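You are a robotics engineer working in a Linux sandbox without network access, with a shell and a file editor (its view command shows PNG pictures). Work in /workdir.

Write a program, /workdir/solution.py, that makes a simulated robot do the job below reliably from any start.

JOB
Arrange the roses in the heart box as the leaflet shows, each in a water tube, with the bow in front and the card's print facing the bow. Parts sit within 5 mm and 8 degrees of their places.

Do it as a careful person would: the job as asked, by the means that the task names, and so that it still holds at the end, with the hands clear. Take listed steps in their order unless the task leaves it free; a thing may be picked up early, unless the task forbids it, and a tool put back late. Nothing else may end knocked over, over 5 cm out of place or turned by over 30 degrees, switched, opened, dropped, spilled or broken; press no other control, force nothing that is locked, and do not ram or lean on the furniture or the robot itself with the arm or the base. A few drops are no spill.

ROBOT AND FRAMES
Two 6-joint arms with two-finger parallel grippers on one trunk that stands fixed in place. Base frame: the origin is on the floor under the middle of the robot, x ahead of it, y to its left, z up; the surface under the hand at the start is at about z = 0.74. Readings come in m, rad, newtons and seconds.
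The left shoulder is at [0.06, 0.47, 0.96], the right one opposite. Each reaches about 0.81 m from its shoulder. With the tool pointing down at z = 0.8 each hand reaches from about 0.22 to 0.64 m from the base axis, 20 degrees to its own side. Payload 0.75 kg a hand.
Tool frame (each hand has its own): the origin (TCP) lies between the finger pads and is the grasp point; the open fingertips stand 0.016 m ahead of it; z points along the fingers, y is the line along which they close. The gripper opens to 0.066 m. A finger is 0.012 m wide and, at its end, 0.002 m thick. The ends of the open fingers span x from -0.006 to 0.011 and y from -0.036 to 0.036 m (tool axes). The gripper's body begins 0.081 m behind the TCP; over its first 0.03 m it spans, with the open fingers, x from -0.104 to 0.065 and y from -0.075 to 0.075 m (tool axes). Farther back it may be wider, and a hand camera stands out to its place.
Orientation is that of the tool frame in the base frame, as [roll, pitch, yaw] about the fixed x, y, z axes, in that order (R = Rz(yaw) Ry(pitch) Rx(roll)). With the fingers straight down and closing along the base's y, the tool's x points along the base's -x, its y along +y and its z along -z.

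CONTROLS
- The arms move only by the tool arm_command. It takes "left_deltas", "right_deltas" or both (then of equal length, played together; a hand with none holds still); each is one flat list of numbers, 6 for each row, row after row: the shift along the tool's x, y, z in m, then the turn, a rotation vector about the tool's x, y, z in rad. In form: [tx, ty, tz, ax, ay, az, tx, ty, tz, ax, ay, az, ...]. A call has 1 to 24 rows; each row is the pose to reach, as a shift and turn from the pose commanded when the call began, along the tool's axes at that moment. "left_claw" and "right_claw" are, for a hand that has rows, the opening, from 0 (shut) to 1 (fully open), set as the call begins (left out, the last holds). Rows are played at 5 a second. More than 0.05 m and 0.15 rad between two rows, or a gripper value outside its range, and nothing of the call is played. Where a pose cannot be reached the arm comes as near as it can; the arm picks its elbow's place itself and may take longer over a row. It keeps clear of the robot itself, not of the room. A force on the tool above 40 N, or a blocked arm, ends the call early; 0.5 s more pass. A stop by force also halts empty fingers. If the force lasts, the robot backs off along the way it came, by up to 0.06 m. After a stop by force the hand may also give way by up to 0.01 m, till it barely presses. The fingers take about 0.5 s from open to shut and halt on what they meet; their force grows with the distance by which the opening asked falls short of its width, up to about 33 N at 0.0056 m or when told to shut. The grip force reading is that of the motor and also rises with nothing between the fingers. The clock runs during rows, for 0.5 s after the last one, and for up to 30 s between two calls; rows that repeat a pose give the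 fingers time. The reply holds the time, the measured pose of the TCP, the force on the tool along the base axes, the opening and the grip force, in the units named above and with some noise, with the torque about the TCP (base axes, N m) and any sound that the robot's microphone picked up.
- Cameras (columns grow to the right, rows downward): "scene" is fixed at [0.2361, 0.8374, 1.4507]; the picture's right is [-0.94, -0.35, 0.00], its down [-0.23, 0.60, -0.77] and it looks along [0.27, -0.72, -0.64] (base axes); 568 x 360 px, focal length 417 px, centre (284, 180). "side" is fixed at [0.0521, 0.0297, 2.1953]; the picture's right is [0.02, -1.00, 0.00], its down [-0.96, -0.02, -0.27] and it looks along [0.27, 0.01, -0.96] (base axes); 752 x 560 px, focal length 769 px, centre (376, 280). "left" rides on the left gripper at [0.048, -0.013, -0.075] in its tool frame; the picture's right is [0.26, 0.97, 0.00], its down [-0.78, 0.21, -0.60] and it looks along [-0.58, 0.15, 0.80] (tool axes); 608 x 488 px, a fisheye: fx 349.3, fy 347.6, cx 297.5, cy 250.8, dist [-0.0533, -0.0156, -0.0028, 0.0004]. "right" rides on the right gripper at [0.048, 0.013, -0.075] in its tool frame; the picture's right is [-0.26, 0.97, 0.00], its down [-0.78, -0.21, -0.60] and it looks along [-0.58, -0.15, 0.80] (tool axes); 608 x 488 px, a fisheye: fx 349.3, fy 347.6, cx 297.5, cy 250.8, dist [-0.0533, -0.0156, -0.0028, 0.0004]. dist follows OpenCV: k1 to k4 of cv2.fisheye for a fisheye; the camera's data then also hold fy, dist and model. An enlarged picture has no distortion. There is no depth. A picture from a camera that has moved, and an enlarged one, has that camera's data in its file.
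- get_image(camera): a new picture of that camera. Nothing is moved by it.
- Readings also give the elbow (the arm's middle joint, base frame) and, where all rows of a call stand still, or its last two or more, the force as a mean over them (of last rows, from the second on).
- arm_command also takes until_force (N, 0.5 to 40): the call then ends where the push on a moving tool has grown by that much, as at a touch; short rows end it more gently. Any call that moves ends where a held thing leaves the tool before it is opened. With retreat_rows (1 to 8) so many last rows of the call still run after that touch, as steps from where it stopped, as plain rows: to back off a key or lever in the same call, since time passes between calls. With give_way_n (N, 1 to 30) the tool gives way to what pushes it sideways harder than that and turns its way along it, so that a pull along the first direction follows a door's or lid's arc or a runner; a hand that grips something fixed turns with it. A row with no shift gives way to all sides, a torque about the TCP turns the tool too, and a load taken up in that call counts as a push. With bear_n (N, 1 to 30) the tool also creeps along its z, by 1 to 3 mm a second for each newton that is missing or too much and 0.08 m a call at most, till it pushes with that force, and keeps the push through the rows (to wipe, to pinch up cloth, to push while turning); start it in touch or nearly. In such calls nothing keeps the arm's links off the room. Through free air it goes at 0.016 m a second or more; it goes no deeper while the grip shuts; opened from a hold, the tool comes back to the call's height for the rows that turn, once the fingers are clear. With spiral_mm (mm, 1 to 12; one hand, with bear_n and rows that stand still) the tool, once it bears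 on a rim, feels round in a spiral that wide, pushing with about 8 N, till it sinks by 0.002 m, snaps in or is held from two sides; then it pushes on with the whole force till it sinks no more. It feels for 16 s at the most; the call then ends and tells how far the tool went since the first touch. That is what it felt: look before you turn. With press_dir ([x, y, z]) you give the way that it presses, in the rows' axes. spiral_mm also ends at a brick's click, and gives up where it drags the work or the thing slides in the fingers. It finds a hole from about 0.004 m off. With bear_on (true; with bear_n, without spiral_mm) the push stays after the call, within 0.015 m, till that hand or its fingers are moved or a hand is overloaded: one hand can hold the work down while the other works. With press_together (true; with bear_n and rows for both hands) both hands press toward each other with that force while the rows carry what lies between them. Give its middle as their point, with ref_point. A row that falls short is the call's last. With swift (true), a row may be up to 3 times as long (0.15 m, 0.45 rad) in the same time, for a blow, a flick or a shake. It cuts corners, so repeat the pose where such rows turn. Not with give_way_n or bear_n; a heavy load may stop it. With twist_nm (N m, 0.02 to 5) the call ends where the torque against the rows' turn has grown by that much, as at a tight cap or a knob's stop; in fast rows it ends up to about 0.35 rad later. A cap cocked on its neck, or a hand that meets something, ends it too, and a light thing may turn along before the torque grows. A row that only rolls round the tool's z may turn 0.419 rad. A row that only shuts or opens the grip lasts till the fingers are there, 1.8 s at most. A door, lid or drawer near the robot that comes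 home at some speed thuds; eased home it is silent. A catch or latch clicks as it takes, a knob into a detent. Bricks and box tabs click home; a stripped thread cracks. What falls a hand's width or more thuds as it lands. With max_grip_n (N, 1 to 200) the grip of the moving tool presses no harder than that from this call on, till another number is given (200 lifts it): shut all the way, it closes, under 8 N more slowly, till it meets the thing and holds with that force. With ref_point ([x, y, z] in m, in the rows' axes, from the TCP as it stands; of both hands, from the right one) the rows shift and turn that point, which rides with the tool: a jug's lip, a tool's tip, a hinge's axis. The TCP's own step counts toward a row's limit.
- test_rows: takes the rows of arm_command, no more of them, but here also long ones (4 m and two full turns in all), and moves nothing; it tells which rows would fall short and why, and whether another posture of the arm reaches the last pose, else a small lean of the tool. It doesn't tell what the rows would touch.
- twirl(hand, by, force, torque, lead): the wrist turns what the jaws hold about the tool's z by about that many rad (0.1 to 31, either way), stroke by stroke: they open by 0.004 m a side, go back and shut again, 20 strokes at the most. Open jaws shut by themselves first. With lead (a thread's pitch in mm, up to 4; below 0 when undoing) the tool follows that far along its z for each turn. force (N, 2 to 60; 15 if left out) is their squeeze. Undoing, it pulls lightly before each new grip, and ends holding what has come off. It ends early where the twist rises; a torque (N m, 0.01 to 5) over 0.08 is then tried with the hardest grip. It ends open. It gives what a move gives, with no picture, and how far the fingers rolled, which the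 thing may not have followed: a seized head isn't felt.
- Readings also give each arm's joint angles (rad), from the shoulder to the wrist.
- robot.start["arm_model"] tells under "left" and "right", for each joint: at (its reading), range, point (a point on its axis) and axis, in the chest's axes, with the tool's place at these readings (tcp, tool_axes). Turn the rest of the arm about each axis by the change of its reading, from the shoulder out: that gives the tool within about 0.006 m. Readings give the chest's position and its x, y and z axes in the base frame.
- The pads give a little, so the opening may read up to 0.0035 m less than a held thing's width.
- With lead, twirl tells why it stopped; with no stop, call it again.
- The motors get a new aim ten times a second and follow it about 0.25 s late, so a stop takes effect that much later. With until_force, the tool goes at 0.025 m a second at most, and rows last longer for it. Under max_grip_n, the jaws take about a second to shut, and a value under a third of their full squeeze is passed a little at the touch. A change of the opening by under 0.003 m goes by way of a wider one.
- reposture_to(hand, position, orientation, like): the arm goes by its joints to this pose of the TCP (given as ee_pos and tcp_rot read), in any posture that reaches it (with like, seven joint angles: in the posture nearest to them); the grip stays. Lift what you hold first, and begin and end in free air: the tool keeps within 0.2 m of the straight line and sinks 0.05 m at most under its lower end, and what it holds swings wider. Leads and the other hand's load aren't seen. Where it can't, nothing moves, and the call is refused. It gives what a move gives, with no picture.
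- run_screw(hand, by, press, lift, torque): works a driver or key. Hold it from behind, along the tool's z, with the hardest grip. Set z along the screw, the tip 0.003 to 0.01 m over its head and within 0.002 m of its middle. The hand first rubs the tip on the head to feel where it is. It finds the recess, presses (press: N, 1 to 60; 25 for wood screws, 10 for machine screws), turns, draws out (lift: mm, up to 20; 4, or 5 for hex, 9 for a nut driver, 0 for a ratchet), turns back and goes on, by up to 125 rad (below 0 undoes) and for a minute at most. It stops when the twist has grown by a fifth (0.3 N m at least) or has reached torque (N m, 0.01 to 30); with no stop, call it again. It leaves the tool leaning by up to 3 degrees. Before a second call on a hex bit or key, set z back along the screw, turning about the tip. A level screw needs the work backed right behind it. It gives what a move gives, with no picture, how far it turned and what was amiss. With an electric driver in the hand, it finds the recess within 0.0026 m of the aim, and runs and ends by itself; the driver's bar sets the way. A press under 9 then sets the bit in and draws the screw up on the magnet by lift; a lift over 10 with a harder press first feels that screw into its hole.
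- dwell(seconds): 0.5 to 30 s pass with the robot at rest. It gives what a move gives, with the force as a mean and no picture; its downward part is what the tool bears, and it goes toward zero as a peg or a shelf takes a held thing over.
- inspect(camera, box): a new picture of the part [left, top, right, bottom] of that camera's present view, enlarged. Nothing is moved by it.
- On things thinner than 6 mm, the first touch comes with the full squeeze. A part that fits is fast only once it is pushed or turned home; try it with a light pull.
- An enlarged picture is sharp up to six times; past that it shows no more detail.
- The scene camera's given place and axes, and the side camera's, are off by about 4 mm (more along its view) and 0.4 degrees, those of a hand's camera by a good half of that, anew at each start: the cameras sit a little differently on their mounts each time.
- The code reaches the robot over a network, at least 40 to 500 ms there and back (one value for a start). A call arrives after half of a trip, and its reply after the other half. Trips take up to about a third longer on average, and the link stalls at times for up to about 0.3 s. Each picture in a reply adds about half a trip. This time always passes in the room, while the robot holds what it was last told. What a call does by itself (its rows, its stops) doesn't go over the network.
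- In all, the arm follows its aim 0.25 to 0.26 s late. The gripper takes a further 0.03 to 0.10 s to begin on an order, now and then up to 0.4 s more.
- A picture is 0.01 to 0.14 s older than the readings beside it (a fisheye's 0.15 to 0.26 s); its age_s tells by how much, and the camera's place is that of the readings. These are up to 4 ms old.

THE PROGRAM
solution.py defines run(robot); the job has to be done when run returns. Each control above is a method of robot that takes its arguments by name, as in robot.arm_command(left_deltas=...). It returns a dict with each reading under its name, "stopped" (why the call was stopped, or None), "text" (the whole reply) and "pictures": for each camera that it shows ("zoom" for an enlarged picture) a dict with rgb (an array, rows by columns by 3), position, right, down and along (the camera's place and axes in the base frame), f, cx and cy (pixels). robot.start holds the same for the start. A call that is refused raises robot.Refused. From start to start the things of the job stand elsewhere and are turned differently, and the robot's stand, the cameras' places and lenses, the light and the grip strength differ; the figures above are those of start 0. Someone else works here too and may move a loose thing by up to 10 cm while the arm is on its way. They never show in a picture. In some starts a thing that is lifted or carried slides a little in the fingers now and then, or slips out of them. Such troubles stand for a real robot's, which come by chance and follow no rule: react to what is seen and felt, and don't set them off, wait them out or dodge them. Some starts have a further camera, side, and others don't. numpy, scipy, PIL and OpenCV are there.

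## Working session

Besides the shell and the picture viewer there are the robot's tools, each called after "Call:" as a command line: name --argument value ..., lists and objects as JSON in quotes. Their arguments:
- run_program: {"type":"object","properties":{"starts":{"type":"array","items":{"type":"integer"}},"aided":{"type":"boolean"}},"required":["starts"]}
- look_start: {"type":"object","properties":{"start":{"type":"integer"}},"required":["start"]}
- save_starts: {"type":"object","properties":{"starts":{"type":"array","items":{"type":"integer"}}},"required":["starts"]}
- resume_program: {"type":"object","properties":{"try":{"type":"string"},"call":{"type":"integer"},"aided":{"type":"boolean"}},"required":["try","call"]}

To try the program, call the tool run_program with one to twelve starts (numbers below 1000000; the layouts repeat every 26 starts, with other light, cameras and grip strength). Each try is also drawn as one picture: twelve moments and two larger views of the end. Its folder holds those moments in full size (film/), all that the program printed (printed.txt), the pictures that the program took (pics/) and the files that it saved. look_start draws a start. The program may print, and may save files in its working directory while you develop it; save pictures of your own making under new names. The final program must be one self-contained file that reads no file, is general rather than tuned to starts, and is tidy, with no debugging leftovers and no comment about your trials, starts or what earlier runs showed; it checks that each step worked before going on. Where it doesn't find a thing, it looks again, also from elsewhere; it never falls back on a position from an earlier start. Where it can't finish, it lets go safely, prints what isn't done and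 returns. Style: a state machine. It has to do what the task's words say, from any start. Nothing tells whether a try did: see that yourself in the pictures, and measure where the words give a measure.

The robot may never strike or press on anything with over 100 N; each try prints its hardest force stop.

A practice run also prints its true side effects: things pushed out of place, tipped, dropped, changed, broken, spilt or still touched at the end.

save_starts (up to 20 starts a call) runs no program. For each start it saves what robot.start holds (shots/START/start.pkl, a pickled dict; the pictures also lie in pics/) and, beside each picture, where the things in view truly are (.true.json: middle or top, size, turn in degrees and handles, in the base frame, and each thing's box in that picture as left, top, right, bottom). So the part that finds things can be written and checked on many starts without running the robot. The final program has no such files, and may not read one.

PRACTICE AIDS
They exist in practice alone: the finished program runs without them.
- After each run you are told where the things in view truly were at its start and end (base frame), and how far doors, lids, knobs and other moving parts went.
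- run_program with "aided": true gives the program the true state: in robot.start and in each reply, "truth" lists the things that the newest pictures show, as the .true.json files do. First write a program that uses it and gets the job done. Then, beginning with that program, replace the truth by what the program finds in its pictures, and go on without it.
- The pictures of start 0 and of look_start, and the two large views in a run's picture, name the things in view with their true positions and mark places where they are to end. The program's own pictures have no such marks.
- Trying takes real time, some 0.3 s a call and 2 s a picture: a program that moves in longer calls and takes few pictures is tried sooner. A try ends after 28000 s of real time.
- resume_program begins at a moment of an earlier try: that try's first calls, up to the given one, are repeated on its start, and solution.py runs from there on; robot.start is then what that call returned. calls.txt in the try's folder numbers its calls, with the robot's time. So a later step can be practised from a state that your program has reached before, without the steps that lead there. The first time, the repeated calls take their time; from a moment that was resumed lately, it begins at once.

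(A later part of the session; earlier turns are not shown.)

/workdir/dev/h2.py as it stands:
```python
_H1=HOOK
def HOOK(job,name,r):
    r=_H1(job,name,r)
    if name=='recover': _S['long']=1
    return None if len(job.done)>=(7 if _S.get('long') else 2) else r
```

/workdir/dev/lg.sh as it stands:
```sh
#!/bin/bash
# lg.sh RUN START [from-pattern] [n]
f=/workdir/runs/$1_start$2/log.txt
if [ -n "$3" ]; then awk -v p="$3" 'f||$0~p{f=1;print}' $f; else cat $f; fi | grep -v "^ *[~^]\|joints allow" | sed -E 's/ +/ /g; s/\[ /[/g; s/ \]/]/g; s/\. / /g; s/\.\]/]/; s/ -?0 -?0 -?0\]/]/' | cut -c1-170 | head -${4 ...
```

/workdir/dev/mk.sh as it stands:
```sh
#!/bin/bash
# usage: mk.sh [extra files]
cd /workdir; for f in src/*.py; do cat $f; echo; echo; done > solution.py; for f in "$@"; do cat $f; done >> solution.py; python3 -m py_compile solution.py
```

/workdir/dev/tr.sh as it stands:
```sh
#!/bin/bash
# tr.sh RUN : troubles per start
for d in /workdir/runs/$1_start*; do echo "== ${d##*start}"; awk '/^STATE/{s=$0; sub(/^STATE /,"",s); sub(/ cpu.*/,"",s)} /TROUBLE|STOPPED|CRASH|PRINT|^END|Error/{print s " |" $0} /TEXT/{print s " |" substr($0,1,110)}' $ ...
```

Call:
run_program --starts '[200,201,202,203,204,205,206,207,208,209,210,211]' --aided true

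```text
start 200: the program ran to its end; ended at 142 s after 102 calls; force stops 0; side effects: none; picture: runs/020_start200/film.png
truly, at the start (base frame, m): heart box middle [0.494, 0.144, 0.783], turned -94.0 degrees; tube insert middle [0.466, 0.409, 0.765], turned -91.0 degrees; capped water tube middle [0.28, 0.194, 0.785], turned -87.0 degrees; short red rose middle [0.5, -0.14, 0.81], turned -85.0 degrees; capped water tube middle [0.283, 0.146, 0.785], turned -87.0 degrees; short pink rose middle [0.413, -0.069, 0.81], turned -38.0 degrees; capped water tube middle [0.285, 0.098, 0.785], turned -87.0 degrees; short pink rose middle [0.579, -0.134, 0.81], turned 9.0 degrees; capped water tube middle [0.288, 0.05, 0.785], turned -87.0 degrees; short white rose middle [0.428, -0.227, 0.81], turned 56.0 degrees; capped water tube middle [0.328, 0.197, 0.785], turned -87.0 degrees; short red rose middle [0.508, -0.22, 0.81], turned 103.0 degrees; capped water tube middle [0.331, 0.149, 0.785], turned -87.0 degrees; short red rose middle [0.421, -0.147, 0.81], turned 150.0 degrees; capped water tube middle [0.333, 0.101, 0.785], turned -87.0 degrees; short red rose middle [0.587, -0.215, 0.81], turned -163.0 degrees
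truly, at the end (base frame, m): heart box middle [0.493, 0.262, 0.783], turned -91.0 degrees; tube insert middle [0.494, 0.262, 0.769], turned -91.0 degrees; capped water tube middle [0.569, 0.222, 0.784], turned -91.0 degrees; short red rose middle [0.5, -0.14, 0.81], turned -85.0 degrees; capped water tube middle [0.283, 0.146, 0.785], turned -87.0 degrees; short pink rose middle [0.413, -0.069, 0.81], turned -38.0 degrees; capped water tube middle [0.285, 0.099, 0.785], turned -87.0 degrees; short pink rose middle [0.579, -0.134, 0.81], turned 9.0 degrees; capped water tube middle [0.288, 0.051, 0.785], turned -87.0 degrees; short white rose middle [0.428, -0.227, 0.81], turned 56.0 degrees; capped water tube middle [0.328, 0.197, 0.785], turned -87.0 degrees; short red rose middle [0.508, -0.22, 0.81], turned 103.0 degrees; capped water tube middle [0.331, 0.149, 0.785], turned -87.0 degrees; short red rose middle [0.421, -0.147, 0.81], turned 150.0 degrees; capped water tube middle [0.333, 0.101, 0.785], turned -87.0 degrees; short red rose middle [0.587, -0.215, 0.81], turned -163.0 degrees

start 201: the program ran to its end; ended at 155 s after 101 calls; force stops 0; side effects: none; picture: runs/020_start201/film.png
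truly, at the start (base frame, m): heart box middle [0.489, -0.011, 0.783], turned -90.0 degrees; tube insert middle [0.444, 0.264, 0.765], turned -67.0 degrees; capped water tube middle [0.213, 0.051, 0.785], turned -83.0 degrees; short red rose middle [0.455, -0.291, 0.81], turned -110.0 degrees; capped water tube middle [0.219, 0.003, 0.785], turned -83.0 degrees; short pink rose middle [0.407, -0.19, 0.81], turned -63.0 degrees; capped water tube middle [0.224, -0.045, 0.785], turned -83.0 degrees; short pink rose middle [0.53, -0.319, 0.81], turned -16.0 degrees; capped water tube middle [0.23, -0.092, 0.785], turned -83.0 degrees; short white rose middle [0.354, -0.339, 0.81], turned 31.0 degrees; capped water tube middle [0.261, 0.056, 0.785], turned -83.0 degrees; short red rose middle [0.429, -0.367, 0.81], turned 78.0 degrees; capped water tube middle [0.267, 0.008, 0.785], turned -83.0 degrees; short red rose middle [0.381, -0.264, 0.81], turned 125.0 degrees; capped water tube middle [0.272, -0.039, 0.785], turned -83.0 degrees; short red rose middle [0.503, -0.395, 0.81], turned 172.0 degrees
truly, at the end (base frame, m): heart box middle [0.402, 0.131, 0.783], turned -90.0 degrees; tube insert middle [0.401, 0.13, 0.769], turned -90.0 degrees; capped water tube middle [0.477, 0.092, 0.784], turned -84.0 degrees; short red rose middle [0.455, -0.291, 0.81], turned -110.0 degrees; capped water tube middle [0.219, 0.004, 0.785], turned -84.0 degrees; short pink rose middle [0.407, -0.19, 0.81], turned -63.0 degrees; capped water tube middle [0.224, -0.044, 0.785], turned -84.0 degrees; short pink rose middle [0.53, -0.319, 0.81], turned -16.0 degrees; capped water tube middle [0.23, -0.092, 0.785], turned -84.0 degrees; short white rose middle [0.354, -0.339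, 0.81], turned 31.0 degrees; capped water tube middle [0.262, 0.057, 0.785], turned -84.0 degrees; short red rose middle [0.429, -0.367, 0.81], turned 78.0 degrees; capped water tube middle [0.267, 0.009, 0.785], turned -84.0 degrees; short red rose middle [0.381, -0.264, 0.81], turned 125.0 degrees; capped water tube middle [0.272, -0.039, 0.785], turned -84.0 degrees; short red rose middle [0.503, -0.395, 0.81], turned 172.0 degrees

start 202: the program ran to its end; ended at 156 s after 103 calls; force stops 0; side effects: none; picture: runs/020_start202/film.png
truly, at the start (base frame, m): heart box middle [0.5, 0.019, 0.783], turned -89.0 degrees; tube insert middle [0.523, 0.303, 0.765], turned 173.0 degrees; capped water tube middle [0.287, 0.044, 0.785], turned -87.0 degrees; short red rose middle [0.519, -0.294, 0.81], turned -78.0 degrees; capped water tube middle [0.289, -0.004, 0.785], turned -87.0 degrees; short pink rose middle [0.424, -0.233, 0.81], turned -31.0 degrees; capped water tube middle [0.291, -0.052, 0.785], turned -87.0 degrees; short pink rose middle [0.596, -0.278, 0.81], turned 16.0 degrees; capped water tube middle [0.294, -0.1, 0.785], turned -87.0 degrees; short white rose middle [0.458, -0.388, 0.81], turned 63.0 degrees; capped water tube middle [0.335, 0.046, 0.785], turned -87.0 degrees; short red rose middle [0.536, -0.372, 0.81], turned 110.0 degrees; capped water tube middle [0.337, -0.002, 0.785], turned -87.0 degrees; short red rose middle [0.441, -0.31, 0.81], turned 157.0 degrees; capped water tube middle [0.339, -0.05, 0.785], turned -87.0 degrees; short red rose middle [0.614, -0.357, 0.81], turned -156.0 degrees
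truly, at the end (base frame, m): heart box middle [0.474, 0.222, 0.783], turned -92.0 degrees; tube insert middle [0.473, 0.221, 0.769], turned -92.0 degrees; capped water tube middle [0.548, 0.18, 0.784], turned -47.0 degrees; short red rose middle [0.519, -0.294, 0.81], turned -78.0 degrees; capped water tube middle [0.289, -0.004, 0.785], turned -87.0 degrees; short pink rose middle [0.424, -0.233, 0.81], turned -31.0 degrees; capped water tube middle [0.292, -0.052, 0.785], turned -87.0 degrees; short pink rose middle [0.596, -0.278, 0.81], turned 16.0 degrees; capped water tube middle [0.294, -0.1, 0.785], turned -87.0 degrees; short white rose middle [0.458, -0.388, 0.81], turned 63.0 degrees; capped water tube middle [0.335, 0.046, 0.785], turned -87.0 degrees; short red rose middle [0.536, -0.372, 0.81], turned 110.0 degrees; capped water tube middle [0.337, -0.002, 0.785], turned -87.0 degrees; short red rose middle [0.441, -0.31, 0.81], turned 157.0 degrees; capped water tube middle [0.339, -0.05, 0.785], turned -87.0 degrees; short red rose middle [0.614, -0.357, 0.81], turned -156.0 degrees

start 203: the program ran to its end; ended at 189 s after 108 calls; force stops 0; side effects: none; picture: runs/020_start203/film.png
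truly, at the start (base frame, m): heart box middle [0.505, 0.062, 0.783], turned -88.0 degrees; tube insert middle [0.508, 0.382, 0.765], turned 3.0 degrees; capped water tube middle [0.293, 0.152, 0.785], turned -90.0 degrees; short red rose middle [0.513, -0.226, 0.81], turned -73.0 degrees; capped water tube middle [0.293, 0.104, 0.785], turned -90.0 degrees; short pink rose middle [0.413, -0.174, 0.81], turned -26.0 degrees; capped water tube middle [0.292, 0.056, 0.785], turned -90.0 degrees; short pink rose middle [0.589, -0.204, 0.81], turned 21.0 degrees; capped water tube middle [0.292, 0.008, 0.785], turned -90.0 degrees; short white rose middle [0.46, -0.326, 0.81], turned 68.0 degrees; capped water tube middle [0.341, 0.152, 0.785], turned -90.0 degrees; short red rose middle [0.537, -0.303, 0.81], turned 115.0 degrees; capped water tube middle [0.341, 0.104, 0.785], turned -90.0 degrees; short red rose middle [0.437, -0.249, 0.81], turned 162.0 degrees; capped water tube middle [0.34, 0.056, 0.785], turned -90.0 degrees; short red rose middle [0.613, -0.281, 0.81], turned -151.0 degrees
truly, at the end (base frame, m): heart box middle [0.488, 0.263, 0.783], turned -89.0 degrees; tube insert middle [0.487, 0.263, 0.769], turned -89.0 degrees; capped water tube middle [0.564, 0.225, 0.784], turned -62.0 degrees; short red rose middle [0.513, -0.226, 0.81], turned -73.0 degrees; capped water tube middle [0.293, 0.104, 0.785], turned -90.0 degrees; short pink rose middle [0.413, -0.174, 0.81], turned -26.0 degrees; capped water tube middle [0.292, 0.056, 0.785], turned -90.0 degrees; short pink rose middle [0.589, -0.204, 0.81], turned 21.0 degrees; capped water tube middle [0.292, 0.008, 0.785], turned -90.0 degrees; short white rose middle [0.46, -0.326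, 0.81], turned 68.0 degrees; capped water tube middle [0.341, 0.152, 0.785], turned -90.0 degrees; short red rose middle [0.537, -0.303, 0.81], turned 115.0 degrees; capped water tube middle [0.341, 0.104, 0.785], turned -90.0 degrees; short red rose middle [0.437, -0.249, 0.81], turned 162.0 degrees; capped water tube middle [0.34, 0.056, 0.785], turned -90.0 degrees; short red rose middle [0.613, -0.281, 0.81], turned -151.0 degrees

start 204: the program ran to its end; ended at 365 s after 205 calls; force stops 0; side effects: none; picture: runs/020_start204/film.png
truly, at the start (base frame, m): heart box middle [0.547, 0.141, 0.783], turned -93.0 degrees; tube insert middle [0.559, 0.407, 0.765], turned 168.0 degrees; capped water tube middle [0.332, 0.201, 0.785], turned -88.0 degrees; short red rose middle [0.558, -0.184, 0.81], turned -100.0 degrees; capped water tube middle [0.334, 0.153, 0.785], turned -88.0 degrees; short pink rose middle [0.493, -0.093, 0.81], turned -53.0 degrees; capped water tube middle [0.336, 0.105, 0.785], turned -88.0 degrees; short pink rose middle [0.636, -0.199, 0.81], turned -6.0 degrees; capped water tube middle [0.338, 0.057, 0.785], turned -88.0 degrees; short white rose middle [0.466, -0.249, 0.81], turned 41.0 degrees; capped water tube middle [0.38, 0.203, 0.785], turned -88.0 degrees; short red rose middle [0.545, -0.263, 0.81], turned 88.0 degrees; capped water tube middle [0.382, 0.155, 0.785], turned -88.0 degrees; short red rose middle [0.48, -0.171, 0.81], turned 135.0 degrees; capped water tube middle [0.384, 0.107, 0.785], turned -88.0 degrees; short red rose middle [0.623, -0.278, 0.81], turned -178.0 degrees
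truly, at the end (base frame, m): heart box middle [0.532, 0.397, 0.783], turned -90.0 degrees; tube insert middle [0.532, 0.398, 0.769], turned -90.0 degrees; capped water tube middle [0.607, 0.359, 0.784], turned -74.0 degrees; short red rose middle [0.558, -0.184, 0.81], turned -100.0 degrees; capped water tube middle [0.608, 0.437, 0.784], turned -45.0 degrees; short pink rose middle [0.493, -0.093, 0.81], turned -53.0 degrees; capped water tube middle [0.568, 0.32, 0.784], turned -38.0 degrees; short pink rose middle [0.636, -0.199, 0.81], turned -6.0 degrees; capped water tube middle [0.569, 0.476, 0.784], turned -34.0 degrees; short white rose middle [0.466, -0.249, 0.81], turned 41.0 degrees; capped water tube middle [0.568, 0.398, 0.784], turned -62.0 degrees; short red rose middle [0.545, -0.263, 0.81], turned 88.0 degrees; capped water tube middle [0.53, 0.36, 0.784], turned -44.0 degrees; short red rose middle [0.48, -0.171, 0.81], turned 135.0 degrees; capped water tube middle [0.384, 0.107, 0.785], turned -88.0 degrees; short red rose middle [0.623, -0.278, 0.81], turned -178.0 degrees

start 205: the program ran to its end; ended at 181 s after 105 calls; force stops 0; side effects: none; picture: runs/020_start205/film.png
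truly, at the start (base frame, m): heart box middle [0.5, 0.049, 0.783], turned -95.0 degrees; tube insert middle [0.621, 0.371, 0.765], turned 107.0 degrees; capped water tube middle [0.288, 0.097, 0.785], turned -90.0 degrees; short red rose middle [0.498, -0.216, 0.81], turned -84.0 degrees; capped water tube middle [0.288, 0.049, 0.785], turned -90.0 degrees; short pink rose middle [0.41, -0.146, 0.81], turned -37.0 degrees; capped water tube middle [0.288, 0.001, 0.785], turned -90.0 degrees; short pink rose middle [0.577, -0.209, 0.81], turned 10.0 degrees; capped water tube middle [0.289, -0.046, 0.785], turned -90.0 degrees; short white rose middle [0.427, -0.304, 0.81], turned 57.0 degrees; capped water tube middle [0.336, 0.098, 0.785], turned -90.0 degrees; short red rose middle [0.507, -0.296, 0.81], turned 104.0 degrees; capped water tube middle [0.336, 0.05, 0.785], turned -90.0 degrees; short red rose middle [0.419, -0.224, 0.81], turned 151.0 degrees; capped water tube middle [0.336, 0.002, 0.785], turned -90.0 degrees; short red rose middle [0.586, -0.289, 0.81], turned -162.0 degrees
truly, at the end (base frame, m): heart box middle [0.468, 0.164, 0.783], turned -89.0 degrees; tube insert middle [0.468, 0.164, 0.769], turned -89.0 degrees; capped water tube middle [0.545, 0.127, 0.784], turned -43.0 degrees; short red rose middle [0.498, -0.216, 0.81], turned -84.0 degrees; capped water tube middle [0.288, 0.05, 0.785], turned -90.0 degrees; short pink rose middle [0.41, -0.146, 0.81], turned -37.0 degrees; capped water tube middle [0.288, 0.002, 0.785], turned -90.0 degrees; short pink rose middle [0.577, -0.209, 0.81], turned 10.0 degrees; capped water tube middle [0.289, -0.046, 0.785], turned -90.0 degrees; short white rose middle [0.427, -0.304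, 0.81], turned 57.0 degrees; capped water tube middle [0.336, 0.098, 0.785], turned -90.0 degrees; short red rose middle [0.507, -0.296, 0.81], turned 104.0 degrees; capped water tube middle [0.336, 0.05, 0.785], turned -90.0 degrees; short red rose middle [0.419, -0.224, 0.81], turned 151.0 degrees; capped water tube middle [0.336, 0.002, 0.785], turned -90.0 degrees; short red rose middle [0.586, -0.289, 0.81], turned -162.0 degrees

start 206: the program ran to its end; ended at 195 s after 101 calls; force stops 0; side effects: none; picture: runs/020_start206/film.png
truly, at the start (base frame, m): heart box middle [0.477, 0.036, 0.783], turned -80.0 degrees; tube insert middle [0.5, 0.385, 0.765], turned -102.0 degrees; capped water tube middle [0.257, 0.051, 0.785], turned -91.0 degrees; short red rose middle [0.501, -0.284, 0.81], turned -95.0 degrees; capped water tube middle [0.256, 0.003, 0.785], turned -91.0 degrees; short pink rose middle [0.427, -0.199, 0.81], turned -48.0 degrees; capped water tube middle [0.255, -0.045, 0.785], turned -91.0 degrees; short pink rose middle [0.58, -0.292, 0.81], turned -1.0 degrees; capped water tube middle [0.255, -0.093, 0.785], turned -91.0 degrees; short white rose middle [0.415, -0.357, 0.81], turned 46.0 degrees; capped water tube middle [0.305, 0.051, 0.785], turned -91.0 degrees; short red rose middle [0.495, -0.364, 0.81], turned 93.0 degrees; capped water tube middle [0.304, 0.003, 0.785], turned -91.0 degrees; short red rose middle [0.422, -0.277, 0.81], turned 140.0 degrees; capped water tube middle [0.303, -0.045, 0.785], turned -91.0 degrees; short red rose middle [0.574, -0.372, 0.81], turned -173.0 degrees
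truly, at the end (base frame, m): heart box middle [0.451, 0.182, 0.783], turned -90.0 degrees; tube insert middle [0.45, 0.181, 0.769], turned -90.0 degrees; capped water tube middle [0.526, 0.142, 0.784], turned -45.0 degrees; short red rose middle [0.501, -0.284, 0.81], turned -95.0 degrees; capped water tube middle [0.256, 0.003, 0.785], turned -91.0 degrees; short pink rose middle [0.427, -0.199, 0.81], turned -48.0 degrees; capped water tube middle [0.255, -0.045, 0.785], turned -91.0 degrees; short pink rose middle [0.58, -0.292, 0.81], turned -1.0 degrees; capped water tube middle [0.255, -0.093, 0.785], turned -91.0 degrees; short white rose middle [0.415, -0.357, 0.81], turned 46.0 degrees; capped water tube middle [0.305, 0.051, 0.785], turned -91.0 degrees; short red rose middle [0.495, -0.364, 0.81], turned 93.0 degrees; capped water tube middle [0.304, 0.003, 0.785], turned -91.0 degrees; short red rose middle [0.422, -0.277, 0.81], turned 140.0 degrees; capped water tube middle [0.303, -0.045, 0.785], turned -91.0 degrees; short red rose middle [0.574, -0.372, 0.81], turned -173.0 degrees

start 207: the program ran to its end; ended at 154 s after 105 calls; force stops 0; side effects: none; picture: runs/020_start207/film.png
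truly, at the start (base frame, m): heart box middle [0.45, 0.084, 0.783], turned -88.0 degrees; tube insert middle [0.52, 0.396, 0.765], turned -104.0 degrees; capped water tube middle [0.216, 0.144, 0.785], turned -82.0 degrees; short red rose middle [0.447, -0.21, 0.81], turned -81.0 degrees; capped water tube middle [0.223, 0.096, 0.785], turned -82.0 degrees; short pink rose middle [0.355, -0.144, 0.81], turned -34.0 degrees; capped water tube middle [0.23, 0.049, 0.785], turned -82.0 degrees; short pink rose middle [0.525, -0.199, 0.81], turned 13.0 degrees; capped water tube middle [0.236, 0.001, 0.785], turned -82.0 degrees; short white rose middle [0.38, -0.301, 0.81], turned 60.0 degrees; capped water tube middle [0.264, 0.15, 0.785], turned -82.0 degrees; short red rose middle [0.46, -0.289, 0.81], turned 107.0 degrees; capped water tube middle [0.27, 0.103, 0.785], turned -82.0 degrees; short red rose middle [0.369, -0.221, 0.81], turned 154.0 degrees; capped water tube middle [0.277, 0.055, 0.785], turned -82.0 degrees; short red rose middle [0.538, -0.278, 0.81], turned -159.0 degrees
truly, at the end (base frame, m): heart box middle [0.436, 0.183, 0.783], turned -90.0 degrees; tube insert middle [0.434, 0.183, 0.769], turned -90.0 degrees; capped water tube middle [0.51, 0.145, 0.784], turned -49.0 degrees; short red rose middle [0.447, -0.21, 0.81], turned -81.0 degrees; capped water tube middle [0.223, 0.096, 0.785], turned -82.0 degrees; short pink rose middle [0.355, -0.144, 0.81], turned -34.0 degrees; capped water tube middle [0.23, 0.049, 0.785], turned -82.0 degrees; short pink rose middle [0.525, -0.199, 0.81], turned 13.0 degrees; capped water tube middle [0.236, 0.001, 0.785], turned -82.0 degrees; short white rose middle [0.38, -0.301, 0.81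], turned 60.0 degrees; capped water tube middle [0.264, 0.15, 0.785], turned -82.0 degrees; short red rose middle [0.46, -0.289, 0.81], turned 107.0 degrees; capped water tube middle [0.27, 0.103, 0.785], turned -82.0 degrees; short red rose middle [0.369, -0.221, 0.81], turned 154.0 degrees; capped water tube middle [0.277, 0.055, 0.785], turned -82.0 degrees; short red rose middle [0.538, -0.278, 0.81], turned -159.0 degrees

start 208: the program ran to its end; ended at 171 s after 105 calls; force stops 0; side effects: none; picture: runs/020_start208/film.png
truly, at the start (base frame, m): heart box middle [0.541, 0.025, 0.783], turned -86.0 degrees; tube insert middle [0.587, 0.367, 0.765], turned -77.0 degrees; capped water tube middle [0.328, 0.103, 0.785], turned -86.0 degrees; short red rose middle [0.54, -0.278, 0.81], turned -101.0 degrees; capped water tube middle [0.331, 0.055, 0.785], turned -86.0 degrees; short pink rose middle [0.476, -0.186, 0.81], turned -54.0 degrees; capped water tube middle [0.334, 0.008, 0.785], turned -86.0 degrees; short pink rose middle [0.618, -0.294, 0.81], turned -7.0 degrees; capped water tube middle [0.337, -0.04, 0.785], turned -86.0 degrees; short white rose middle [0.447, -0.342, 0.81], turned 40.0 degrees; capped water tube middle [0.376, 0.106, 0.785], turned -86.0 degrees; short red rose middle [0.526, -0.357, 0.81], turned 87.0 degrees; capped water tube middle [0.379, 0.059, 0.785], turned -86.0 degrees; short red rose middle [0.463, -0.263, 0.81], turned 134.0 degrees; capped water tube middle [0.382, 0.011, 0.785], turned -86.0 degrees; short red rose middle [0.604, -0.374, 0.81], turned -179.0 degrees
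truly, at the end (base frame, m): heart box middle [0.512, 0.368, 0.783], turned -91.0 degrees; tube insert middle [0.51, 0.368, 0.769], turned -91.0 degrees; capped water tube middle [0.585, 0.329, 0.784], turned -39.0 degrees; short red rose middle [0.54, -0.278, 0.81], turned -101.0 degrees; capped water tube middle [0.331, 0.055, 0.785], turned -86.0 degrees; short pink rose middle [0.476, -0.186, 0.81], turned -54.0 degrees; capped water tube middle [0.334, 0.008, 0.785], turned -86.0 degrees; short pink rose middle [0.618, -0.294, 0.81], turned -7.0 degrees; capped water tube middle [0.337, -0.04, 0.785], turned -86.0 degrees; short white rose middle [0.447, -0.342, 0.81], turned 40.0 degrees; capped water tube middle [0.376, 0.106, 0.785], turned -86.0 degrees; short red rose middle [0.526, -0.357, 0.81], turned 87.0 degrees; capped water tube middle [0.379, 0.059, 0.785], turned -86.0 degrees; short red rose middle [0.463, -0.263, 0.81], turned 134.0 degrees; capped water tube middle [0.382, 0.011, 0.785], turned -86.0 degrees; short red rose middle [0.604, -0.374, 0.81], turned -179.0 degrees

start 209: the program ran to its end; ended at 323 s after 219 calls; force stops 0; side effects: none; picture: runs/020_start209/film.png
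truly, at the start (base frame, m): heart box middle [0.581, 0.094, 0.783], turned -96.0 degrees; tube insert middle [0.537, 0.408, 0.765], turned 1.0 degrees; capped water tube middle [0.332, 0.154, 0.785], turned -93.0 degrees; short red rose middle [0.558, -0.17, 0.81], turned -91.0 degrees; capped water tube middle [0.33, 0.106, 0.785], turned -93.0 degrees; short pink rose middle [0.479, -0.089, 0.81], turned -44.0 degrees; capped water tube middle [0.327, 0.058, 0.785], turned -93.0 degrees; short pink rose middle [0.637, -0.172, 0.81], turned 3.0 degrees; capped water tube middle [0.325, 0.01, 0.785], turned -93.0 degrees; short white rose middle [0.477, -0.248, 0.81], turned 50.0 degrees; capped water tube middle [0.38, 0.151, 0.785], turned -93.0 degrees; short red rose middle [0.557, -0.25, 0.81], turned 97.0 degrees; capped water tube middle [0.378, 0.103, 0.785], turned -93.0 degrees; short red rose middle [0.479, -0.168, 0.81], turned 144.0 degrees; capped water tube middle [0.375, 0.055, 0.785], turned -93.0 degrees; short red rose middle [0.636, -0.253, 0.81], turned -169.0 degrees
truly, at the end (base frame, m): heart box middle [0.537, 0.368, 0.783], turned -90.0 degrees; tube insert middle [0.538, 0.367, 0.769], turned -91.0 degrees; capped water tube middle [0.613, 0.326, 0.784], turned -90.0 degrees; short red rose middle [0.558, -0.17, 0.81], turned -91.0 degrees; capped water tube middle [0.614, 0.405, 0.784], turned -48.0 degrees; short pink rose middle [0.479, -0.089, 0.81], turned -44.0 degrees; capped water tube middle [0.574, 0.288, 0.784], turned -38.0 degrees; short pink rose middle [0.637, -0.172, 0.81], turned 3.0 degrees; capped water tube middle [0.576, 0.444, 0.784], turned -39.0 degrees; short white rose middle [0.477, -0.248, 0.81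], turned 50.0 degrees; capped water tube middle [0.575, 0.366, 0.784], turned -47.0 degrees; short red rose middle [0.557, -0.25, 0.81], turned 97.0 degrees; capped water tube middle [0.535, 0.327, 0.784], turned -87.0 degrees; short red rose middle [0.479, -0.168, 0.81], turned 144.0 degrees; capped water tube middle [0.375, 0.057, 0.785], turned -92.0 degrees; short red rose middle [0.636, -0.253, 0.81], turned -169.0 degrees

start 210: the program ran to its end; ended at 273 s after 199 calls; force stops 0; side effects: none; picture: runs/020_start210/film.png
truly, at the start (base frame, m): heart box middle [0.501, 0.162, 0.783], turned -106.0 degrees; tube insert middle [0.513, 0.523, 0.765], turned -177.0 degrees; capped water tube middle [0.255, 0.189, 0.785], turned -88.0 degrees; short red rose middle [0.51, -0.138, 0.81], turned -64.0 degrees; capped water tube middle [0.257, 0.141, 0.785], turned -88.0 degrees; short pink rose middle [0.403, -0.104, 0.81], turned -17.0 degrees; capped water tube middle [0.258, 0.093, 0.785], turned -88.0 degrees; short pink rose middle [0.582, -0.104, 0.81], turned 30.0 degrees; capped water tube middle [0.259, 0.045, 0.785], turned -88.0 degrees; short white rose middle [0.475, -0.245, 0.81], turned 77.0 degrees; capped water tube middle [0.303, 0.19, 0.785], turned -88.0 degrees; short red rose middle [0.547, -0.21, 0.81], turned 124.0 degrees; capped water tube middle [0.305, 0.142, 0.785], turned -88.0 degrees; short red rose middle [0.439, -0.173, 0.81], turned 171.0 degrees; capped water tube middle [0.306, 0.094, 0.785], turned -88.0 degrees; short red rose middle [0.618, -0.176, 0.81], turned -142.0 degrees
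truly, at the end (base frame, m): heart box middle [0.472, 0.215, 0.783], turned -91.0 degrees; tube insert middle [0.472, 0.213, 0.769], turned -91.0 degrees; capped water tube middle [0.547, 0.172, 0.784], turned -79.0 degrees; short red rose middle [0.51, -0.138, 0.81], turned -64.0 degrees; capped water tube middle [0.548, 0.25, 0.784], turned -75.0 degrees; short pink rose middle [0.403, -0.104, 0.81], turned -17.0 degrees; capped water tube middle [0.507, 0.134, 0.784], turned -46.0 degrees; short pink rose middle [0.582, -0.104, 0.81], turned 30.0 degrees; capped water tube middle [0.51, 0.29, 0.784], turned -17.0 degrees; short white rose middle [0.475, -0.245, 0.81], turned 77.0 degrees; capped water tube middle [0.509, 0.212, 0.784], turned -93.0 degrees; short red rose middle [0.547, -0.21, 0.81], turned 124.0 degrees; capped water tube middle [0.469, 0.174, 0.784], turned -2.0 degrees; short red rose middle [0.439, -0.173, 0.81], turned 171.0 degrees; capped water tube middle [0.306, 0.094, 0.785], turned -88.0 degrees; short red rose middle [0.618, -0.176, 0.81], turned -142.0 degrees

start 211: the program ran to its end; ended at 176 s after 101 calls; force stops 0; side effects: none; picture: runs/020_start211/film.png
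truly, at the start (base frame, m): heart box middle [0.552, 0.072, 0.783], turned -93.0 degrees; tube insert middle [0.605, 0.363, 0.765], turned -90.0 degrees; capped water tube middle [0.32, 0.153, 0.785], turned -86.0 degrees; short red rose middle [0.569, -0.203, 0.81], turned -83.0 degrees; capped water tube middle [0.323, 0.105, 0.785], turned -86.0 degrees; short pink rose middle [0.479, -0.136, 0.81], turned -36.0 degrees; capped water tube middle [0.326, 0.057, 0.785], turned -86.0 degrees; short pink rose middle [0.648, -0.194, 0.81], turned 11.0 degrees; capped water tube middle [0.329, 0.009, 0.785], turned -86.0 degrees; short white rose middle [0.501, -0.293, 0.81], turned 58.0 degrees; capped water tube middle [0.368, 0.156, 0.785], turned -86.0 degrees; short red rose middle [0.58, -0.283, 0.81], turned 105.0 degrees; capped water tube middle [0.371, 0.108, 0.785], turned -86.0 degrees; short red rose middle [0.491, -0.213, 0.81], turned 152.0 degrees; capped water tube middle [0.374, 0.06, 0.785], turned -86.0 degrees; short red rose middle [0.659, -0.274, 0.81], turned -161.0 degrees
truly, at the end (base frame, m): heart box middle [0.537, 0.429, 0.783], turned -91.0 degrees; tube insert middle [0.536, 0.428, 0.769], turned -91.0 degrees; capped water tube middle [0.611, 0.388, 0.784], turned -46.0 degrees; short red rose middle [0.569, -0.203, 0.81], turned -83.0 degrees; capped water tube middle [0.323, 0.105, 0.785], turned -86.0 degrees; short pink rose middle [0.479, -0.136, 0.81], turned -36.0 degrees; capped water tube middle [0.326, 0.057, 0.785], turned -86.0 degrees; short pink rose middle [0.648, -0.194, 0.81], turned 11.0 degrees; capped water tube middle [0.329, 0.009, 0.785], turned -86.0 degrees; short white rose middle [0.501, -0.293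, 0.81], turned 58.0 degrees; capped water tube middle [0.368, 0.156, 0.785], turned -86.0 degrees; short red rose middle [0.58, -0.283, 0.81], turned 105.0 degrees; capped water tube middle [0.371, 0.108, 0.785], turned -86.0 degrees; short red rose middle [0.491, -0.213, 0.81], turned 152.0 degrees; capped water tube middle [0.374, 0.06, 0.785], turned -86.0 degrees; short red rose middle [0.659, -0.274, 0.81], turned -161.0 degrees
```

```bash
cd /workdir; dev/tr.sh 020 | grep -v "|END"; grep " lay_insert sup" runs/020_*/log.txt | sed -E 's/runs.020_start//; s/.log.txt: +//; s/ +/ /g'; for s in 204 209 210; do grep "TRUTH tube insert\|TRUTH heart" runs/020_start$s/log.txt; done
```

```text
== 200
== 201
== 202
== 203
== 204
take_insert the insert t=101 call 55 | TROUBLE the insert is not where it was
== 205
== 206
== 207
== 208
== 209
take_insert the insert t=80 call 55 | STOPPED call 68 stopped in row 6 (left hand): the held thing left the tool; the commanded pose is now the measured one
take_insert the insert t=80 call 55 | TEXT 104.9 stopped in row 6 (left hand): the held thing left the tool; the commanded pose is now the measure
take_insert the insert t=80 call 55 | TROUBLE the insert left the fingers
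take_insert the insert t=112 call 74 | STOPPED call 86 stopped in row 6 (left hand): the held thing left the tool; the commanded pose is now the measured one
take_insert the insert t=112 call 74 | TEXT 132.1 stopped in row 6 (left hand): the held thing left the tool; the commanded pose is now the measure
take_insert the insert t=112 call 74 | TROUBLE the insert left the fingers
== 210
take_insert the insert t=77 call 55 | TROUBLE the insert is not where it was
== 211
200fit#83 lay_insert sup 0.94 n 65 [ 0.3 -0.4 0.4 -0.3 0.1 -0.2]
201fit#83 lay_insert sup 0.86 n 83 [ 0.1 0.5 -0.1 -0. 0.2 0.1]
202fit#82 lay_insert sup 0.95 n 74 [-1.3 -0.2 2.1 -0.6 0. -0.8]
203fit#79 lay_insert sup 1.00 n 70 [-0.3 0.4 -0.2 0.4 0. 0.3]
204fit#90 lay_insert sup 0.97 n 76 [0.2 0.2 0.4 0.1 0. 0. ]
205fit#75 lay_insert sup 1.00 n 71 [-0.2 0.1 1.3 0.5 0.8 5.2]
206fit#70 lay_insert sup 1.00 n 70 [ 0.3 0.1 -0.2 0.1 0.1 0.1]
207fit#75 lay_insert sup 0.99 n 63 [-0.2 0.7 -1.1 0.2 -0.5 -0.2]
208fit#84 lay_insert sup 0.97 n 72 [ 0.7 -0.3 0.5 -0.2 0. -0.2]
209fit#104 lay_insert sup 0.99 n 70 [ 0. -0.1 1.1 0.3 0.4 0.4]
210fit#98 lay_insert sup 0.95 n 78 [ 0.3 0.2 0.4 -0.2 -0. -0. ]
211fit#78 lay_insert sup 0.99 n 71 [ 0.7 -0. -0.7 -0.1 -0.1 0.1]
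  TRUTH tube insert [0.521, 0.445, 0.765] 169.0 0 [0.74, 0.79]
  TRUTH tube insert [0.52, 0.448, 0.934] 169.0 0 [0.908, 0.959]
  TRUTH heart box [0.532, 0.397, 0.783] -90.0 0 [0.74, 0.826]
  TRUTH tube insert [0.531, 0.398, 0.769] -90.0 0 [0.744, 0.794]
  TRUTH tube insert [0.538, 0.413, 0.765] 3.0 0 [0.74, 0.79]
  TRUTH tube insert [0.535, 0.412, 0.93] 3.0 0 [0.904, 0.956]
  TRUTH heart box [0.537, 0.368, 0.783] -90.0 0 [0.74, 0.826]
  TRUTH tube insert [0.536, 0.368, 0.769] -90.0 0 [0.744, 0.794]
  TRUTH tube insert [0.467, 0.5, 0.765] -177.0 0 [0.74, 0.79]
  TRUTH tube insert [0.464, 0.501, 0.932] -176.0 1 [0.905, 0.959]
  TRUTH heart box [0.473, 0.213, 0.783] -91.0 0 [0.74, 0.826]
  TRUTH tube insert [0.471, 0.213, 0.769] -91.0 0 [0.744, 0.794]
```

```bash
cd /workdir; dev/lg.sh 020 209 "STATE take_insert" 70 | grep -v "recognise\|TEXT" | head -30; sed -n 64,72p runs/020_start209/calls.txt | cut -c1-400; ls runs/020_start209 runs/020_start209/film | head -40 | tr '\n' ' '
```

```text
STATE take_insert the insert t=80 call 55 cpu 12 MB 273
 fit#81 lift_insert sup 0.94 n 173 [-0.7 -0.7 -0 0 0 0.2]
 settle [0.2 0.1 -0.6 -0.1 0 0]
 grip 23.1
 STOPPED call 68 stopped in row 6 (left hand): the held thing left the tool; the commanded pose is now the measured one
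 TROUBLE the insert left the fingers
STATE recover the insert t=105 call 68 cpu 13 MB 273
 move left recover [1.3 0.5 7.8 -0 -1.2 -0] gap 11.9
STATE take_insert the insert t=112 call 74 cpu 13 MB 273
 fit#92 lift_insert sup 0.91 n 175 [1.1 -0.8 -0.2 0 0 0.1]
 settle [-1.1 0.2 -0.3 -0.1 0.1 -0.3]
 grip 23.1
 STOPPED call 86 stopped in row 6 (left hand): the held thing left the tool; the commanded pose is now the measured one
 TROUBLE the insert left the fingers
STATE recover the insert t=132 call 86 cpu 15 MB 273
 move left recover [1.5 0.1 8.6 -0.2 -1.2 0.3] gap 11.9
 TRUTH tube insert [0.538, 0.413, 0.765] 3.0 0 [0.74, 0.79]
STATE take_insert the insert t=139 call 92 cpu 15 MB 273
 fit#103 lift_insert sup 0.91 n 175 [0.3 -0.7 -0.4]
 settle [-0.3 0.6 -0.5 -0.2 0.1 0]
 grip 23.1
 move left lift_insert [-1.2 0.8 -3.6 -0.1 0.3 -0.2] gap 23.1
 TRUTH tube insert [0.535, 0.412, 0.93] 3.0 0 [0.904, 0.956]
STATE lay_insert the insert t=161 call 106 cpu 16 MB 273
 change 0.000 pic 45
 fit#104 lay_insert sup 0.99 n 70 [0 -0.1 1.1 0.3 0.4 0.4]
 move left g [0.6 0.7 -2.7 0.1 -0.2 0] gap 23.1
 move left g [1 -1.3 -0.8 -0 -0.2 -0.3] gap 23.1
 move left lay_insert [-1.1 -0.6 -1.9 -0.2 0.1 -0.1] gap 23.1
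STATE check_insert the insert t=180 call 114 cpu 17 MB 273
64 98.2 s arm_command
65 98.4 s get_image
66 100.6 s arm_command
67 102.6 s arm_command
68 104.9 s arm_command
69 106.3 s arm_command
70 109.0 s arm_command
71 109.9 s reposture_to
72 111.1 s arm_command
runs/020_start209: calls.txt film film.png fits.pkl joints.pkl log.txt pics printed.txt solution.py states.pkl  runs/020_start209/film: 00_0s.png 01_18s.png 02_45s.png 03_64s.png 04_85s.png 05_111s.png 06_132s.png 07_165s.png 08_195s.png 09_230s.png 10_289s.png 11_323s.png 
```

```bash
cd /workdir; grep -h STATE runs/020_start{204,209,210}/log.txt | awk '{print $NF}' | sort -n | uniq -c | tail -3; dev/mk.sh dev/trace.py
```

```text
      3 103
     71 273
```

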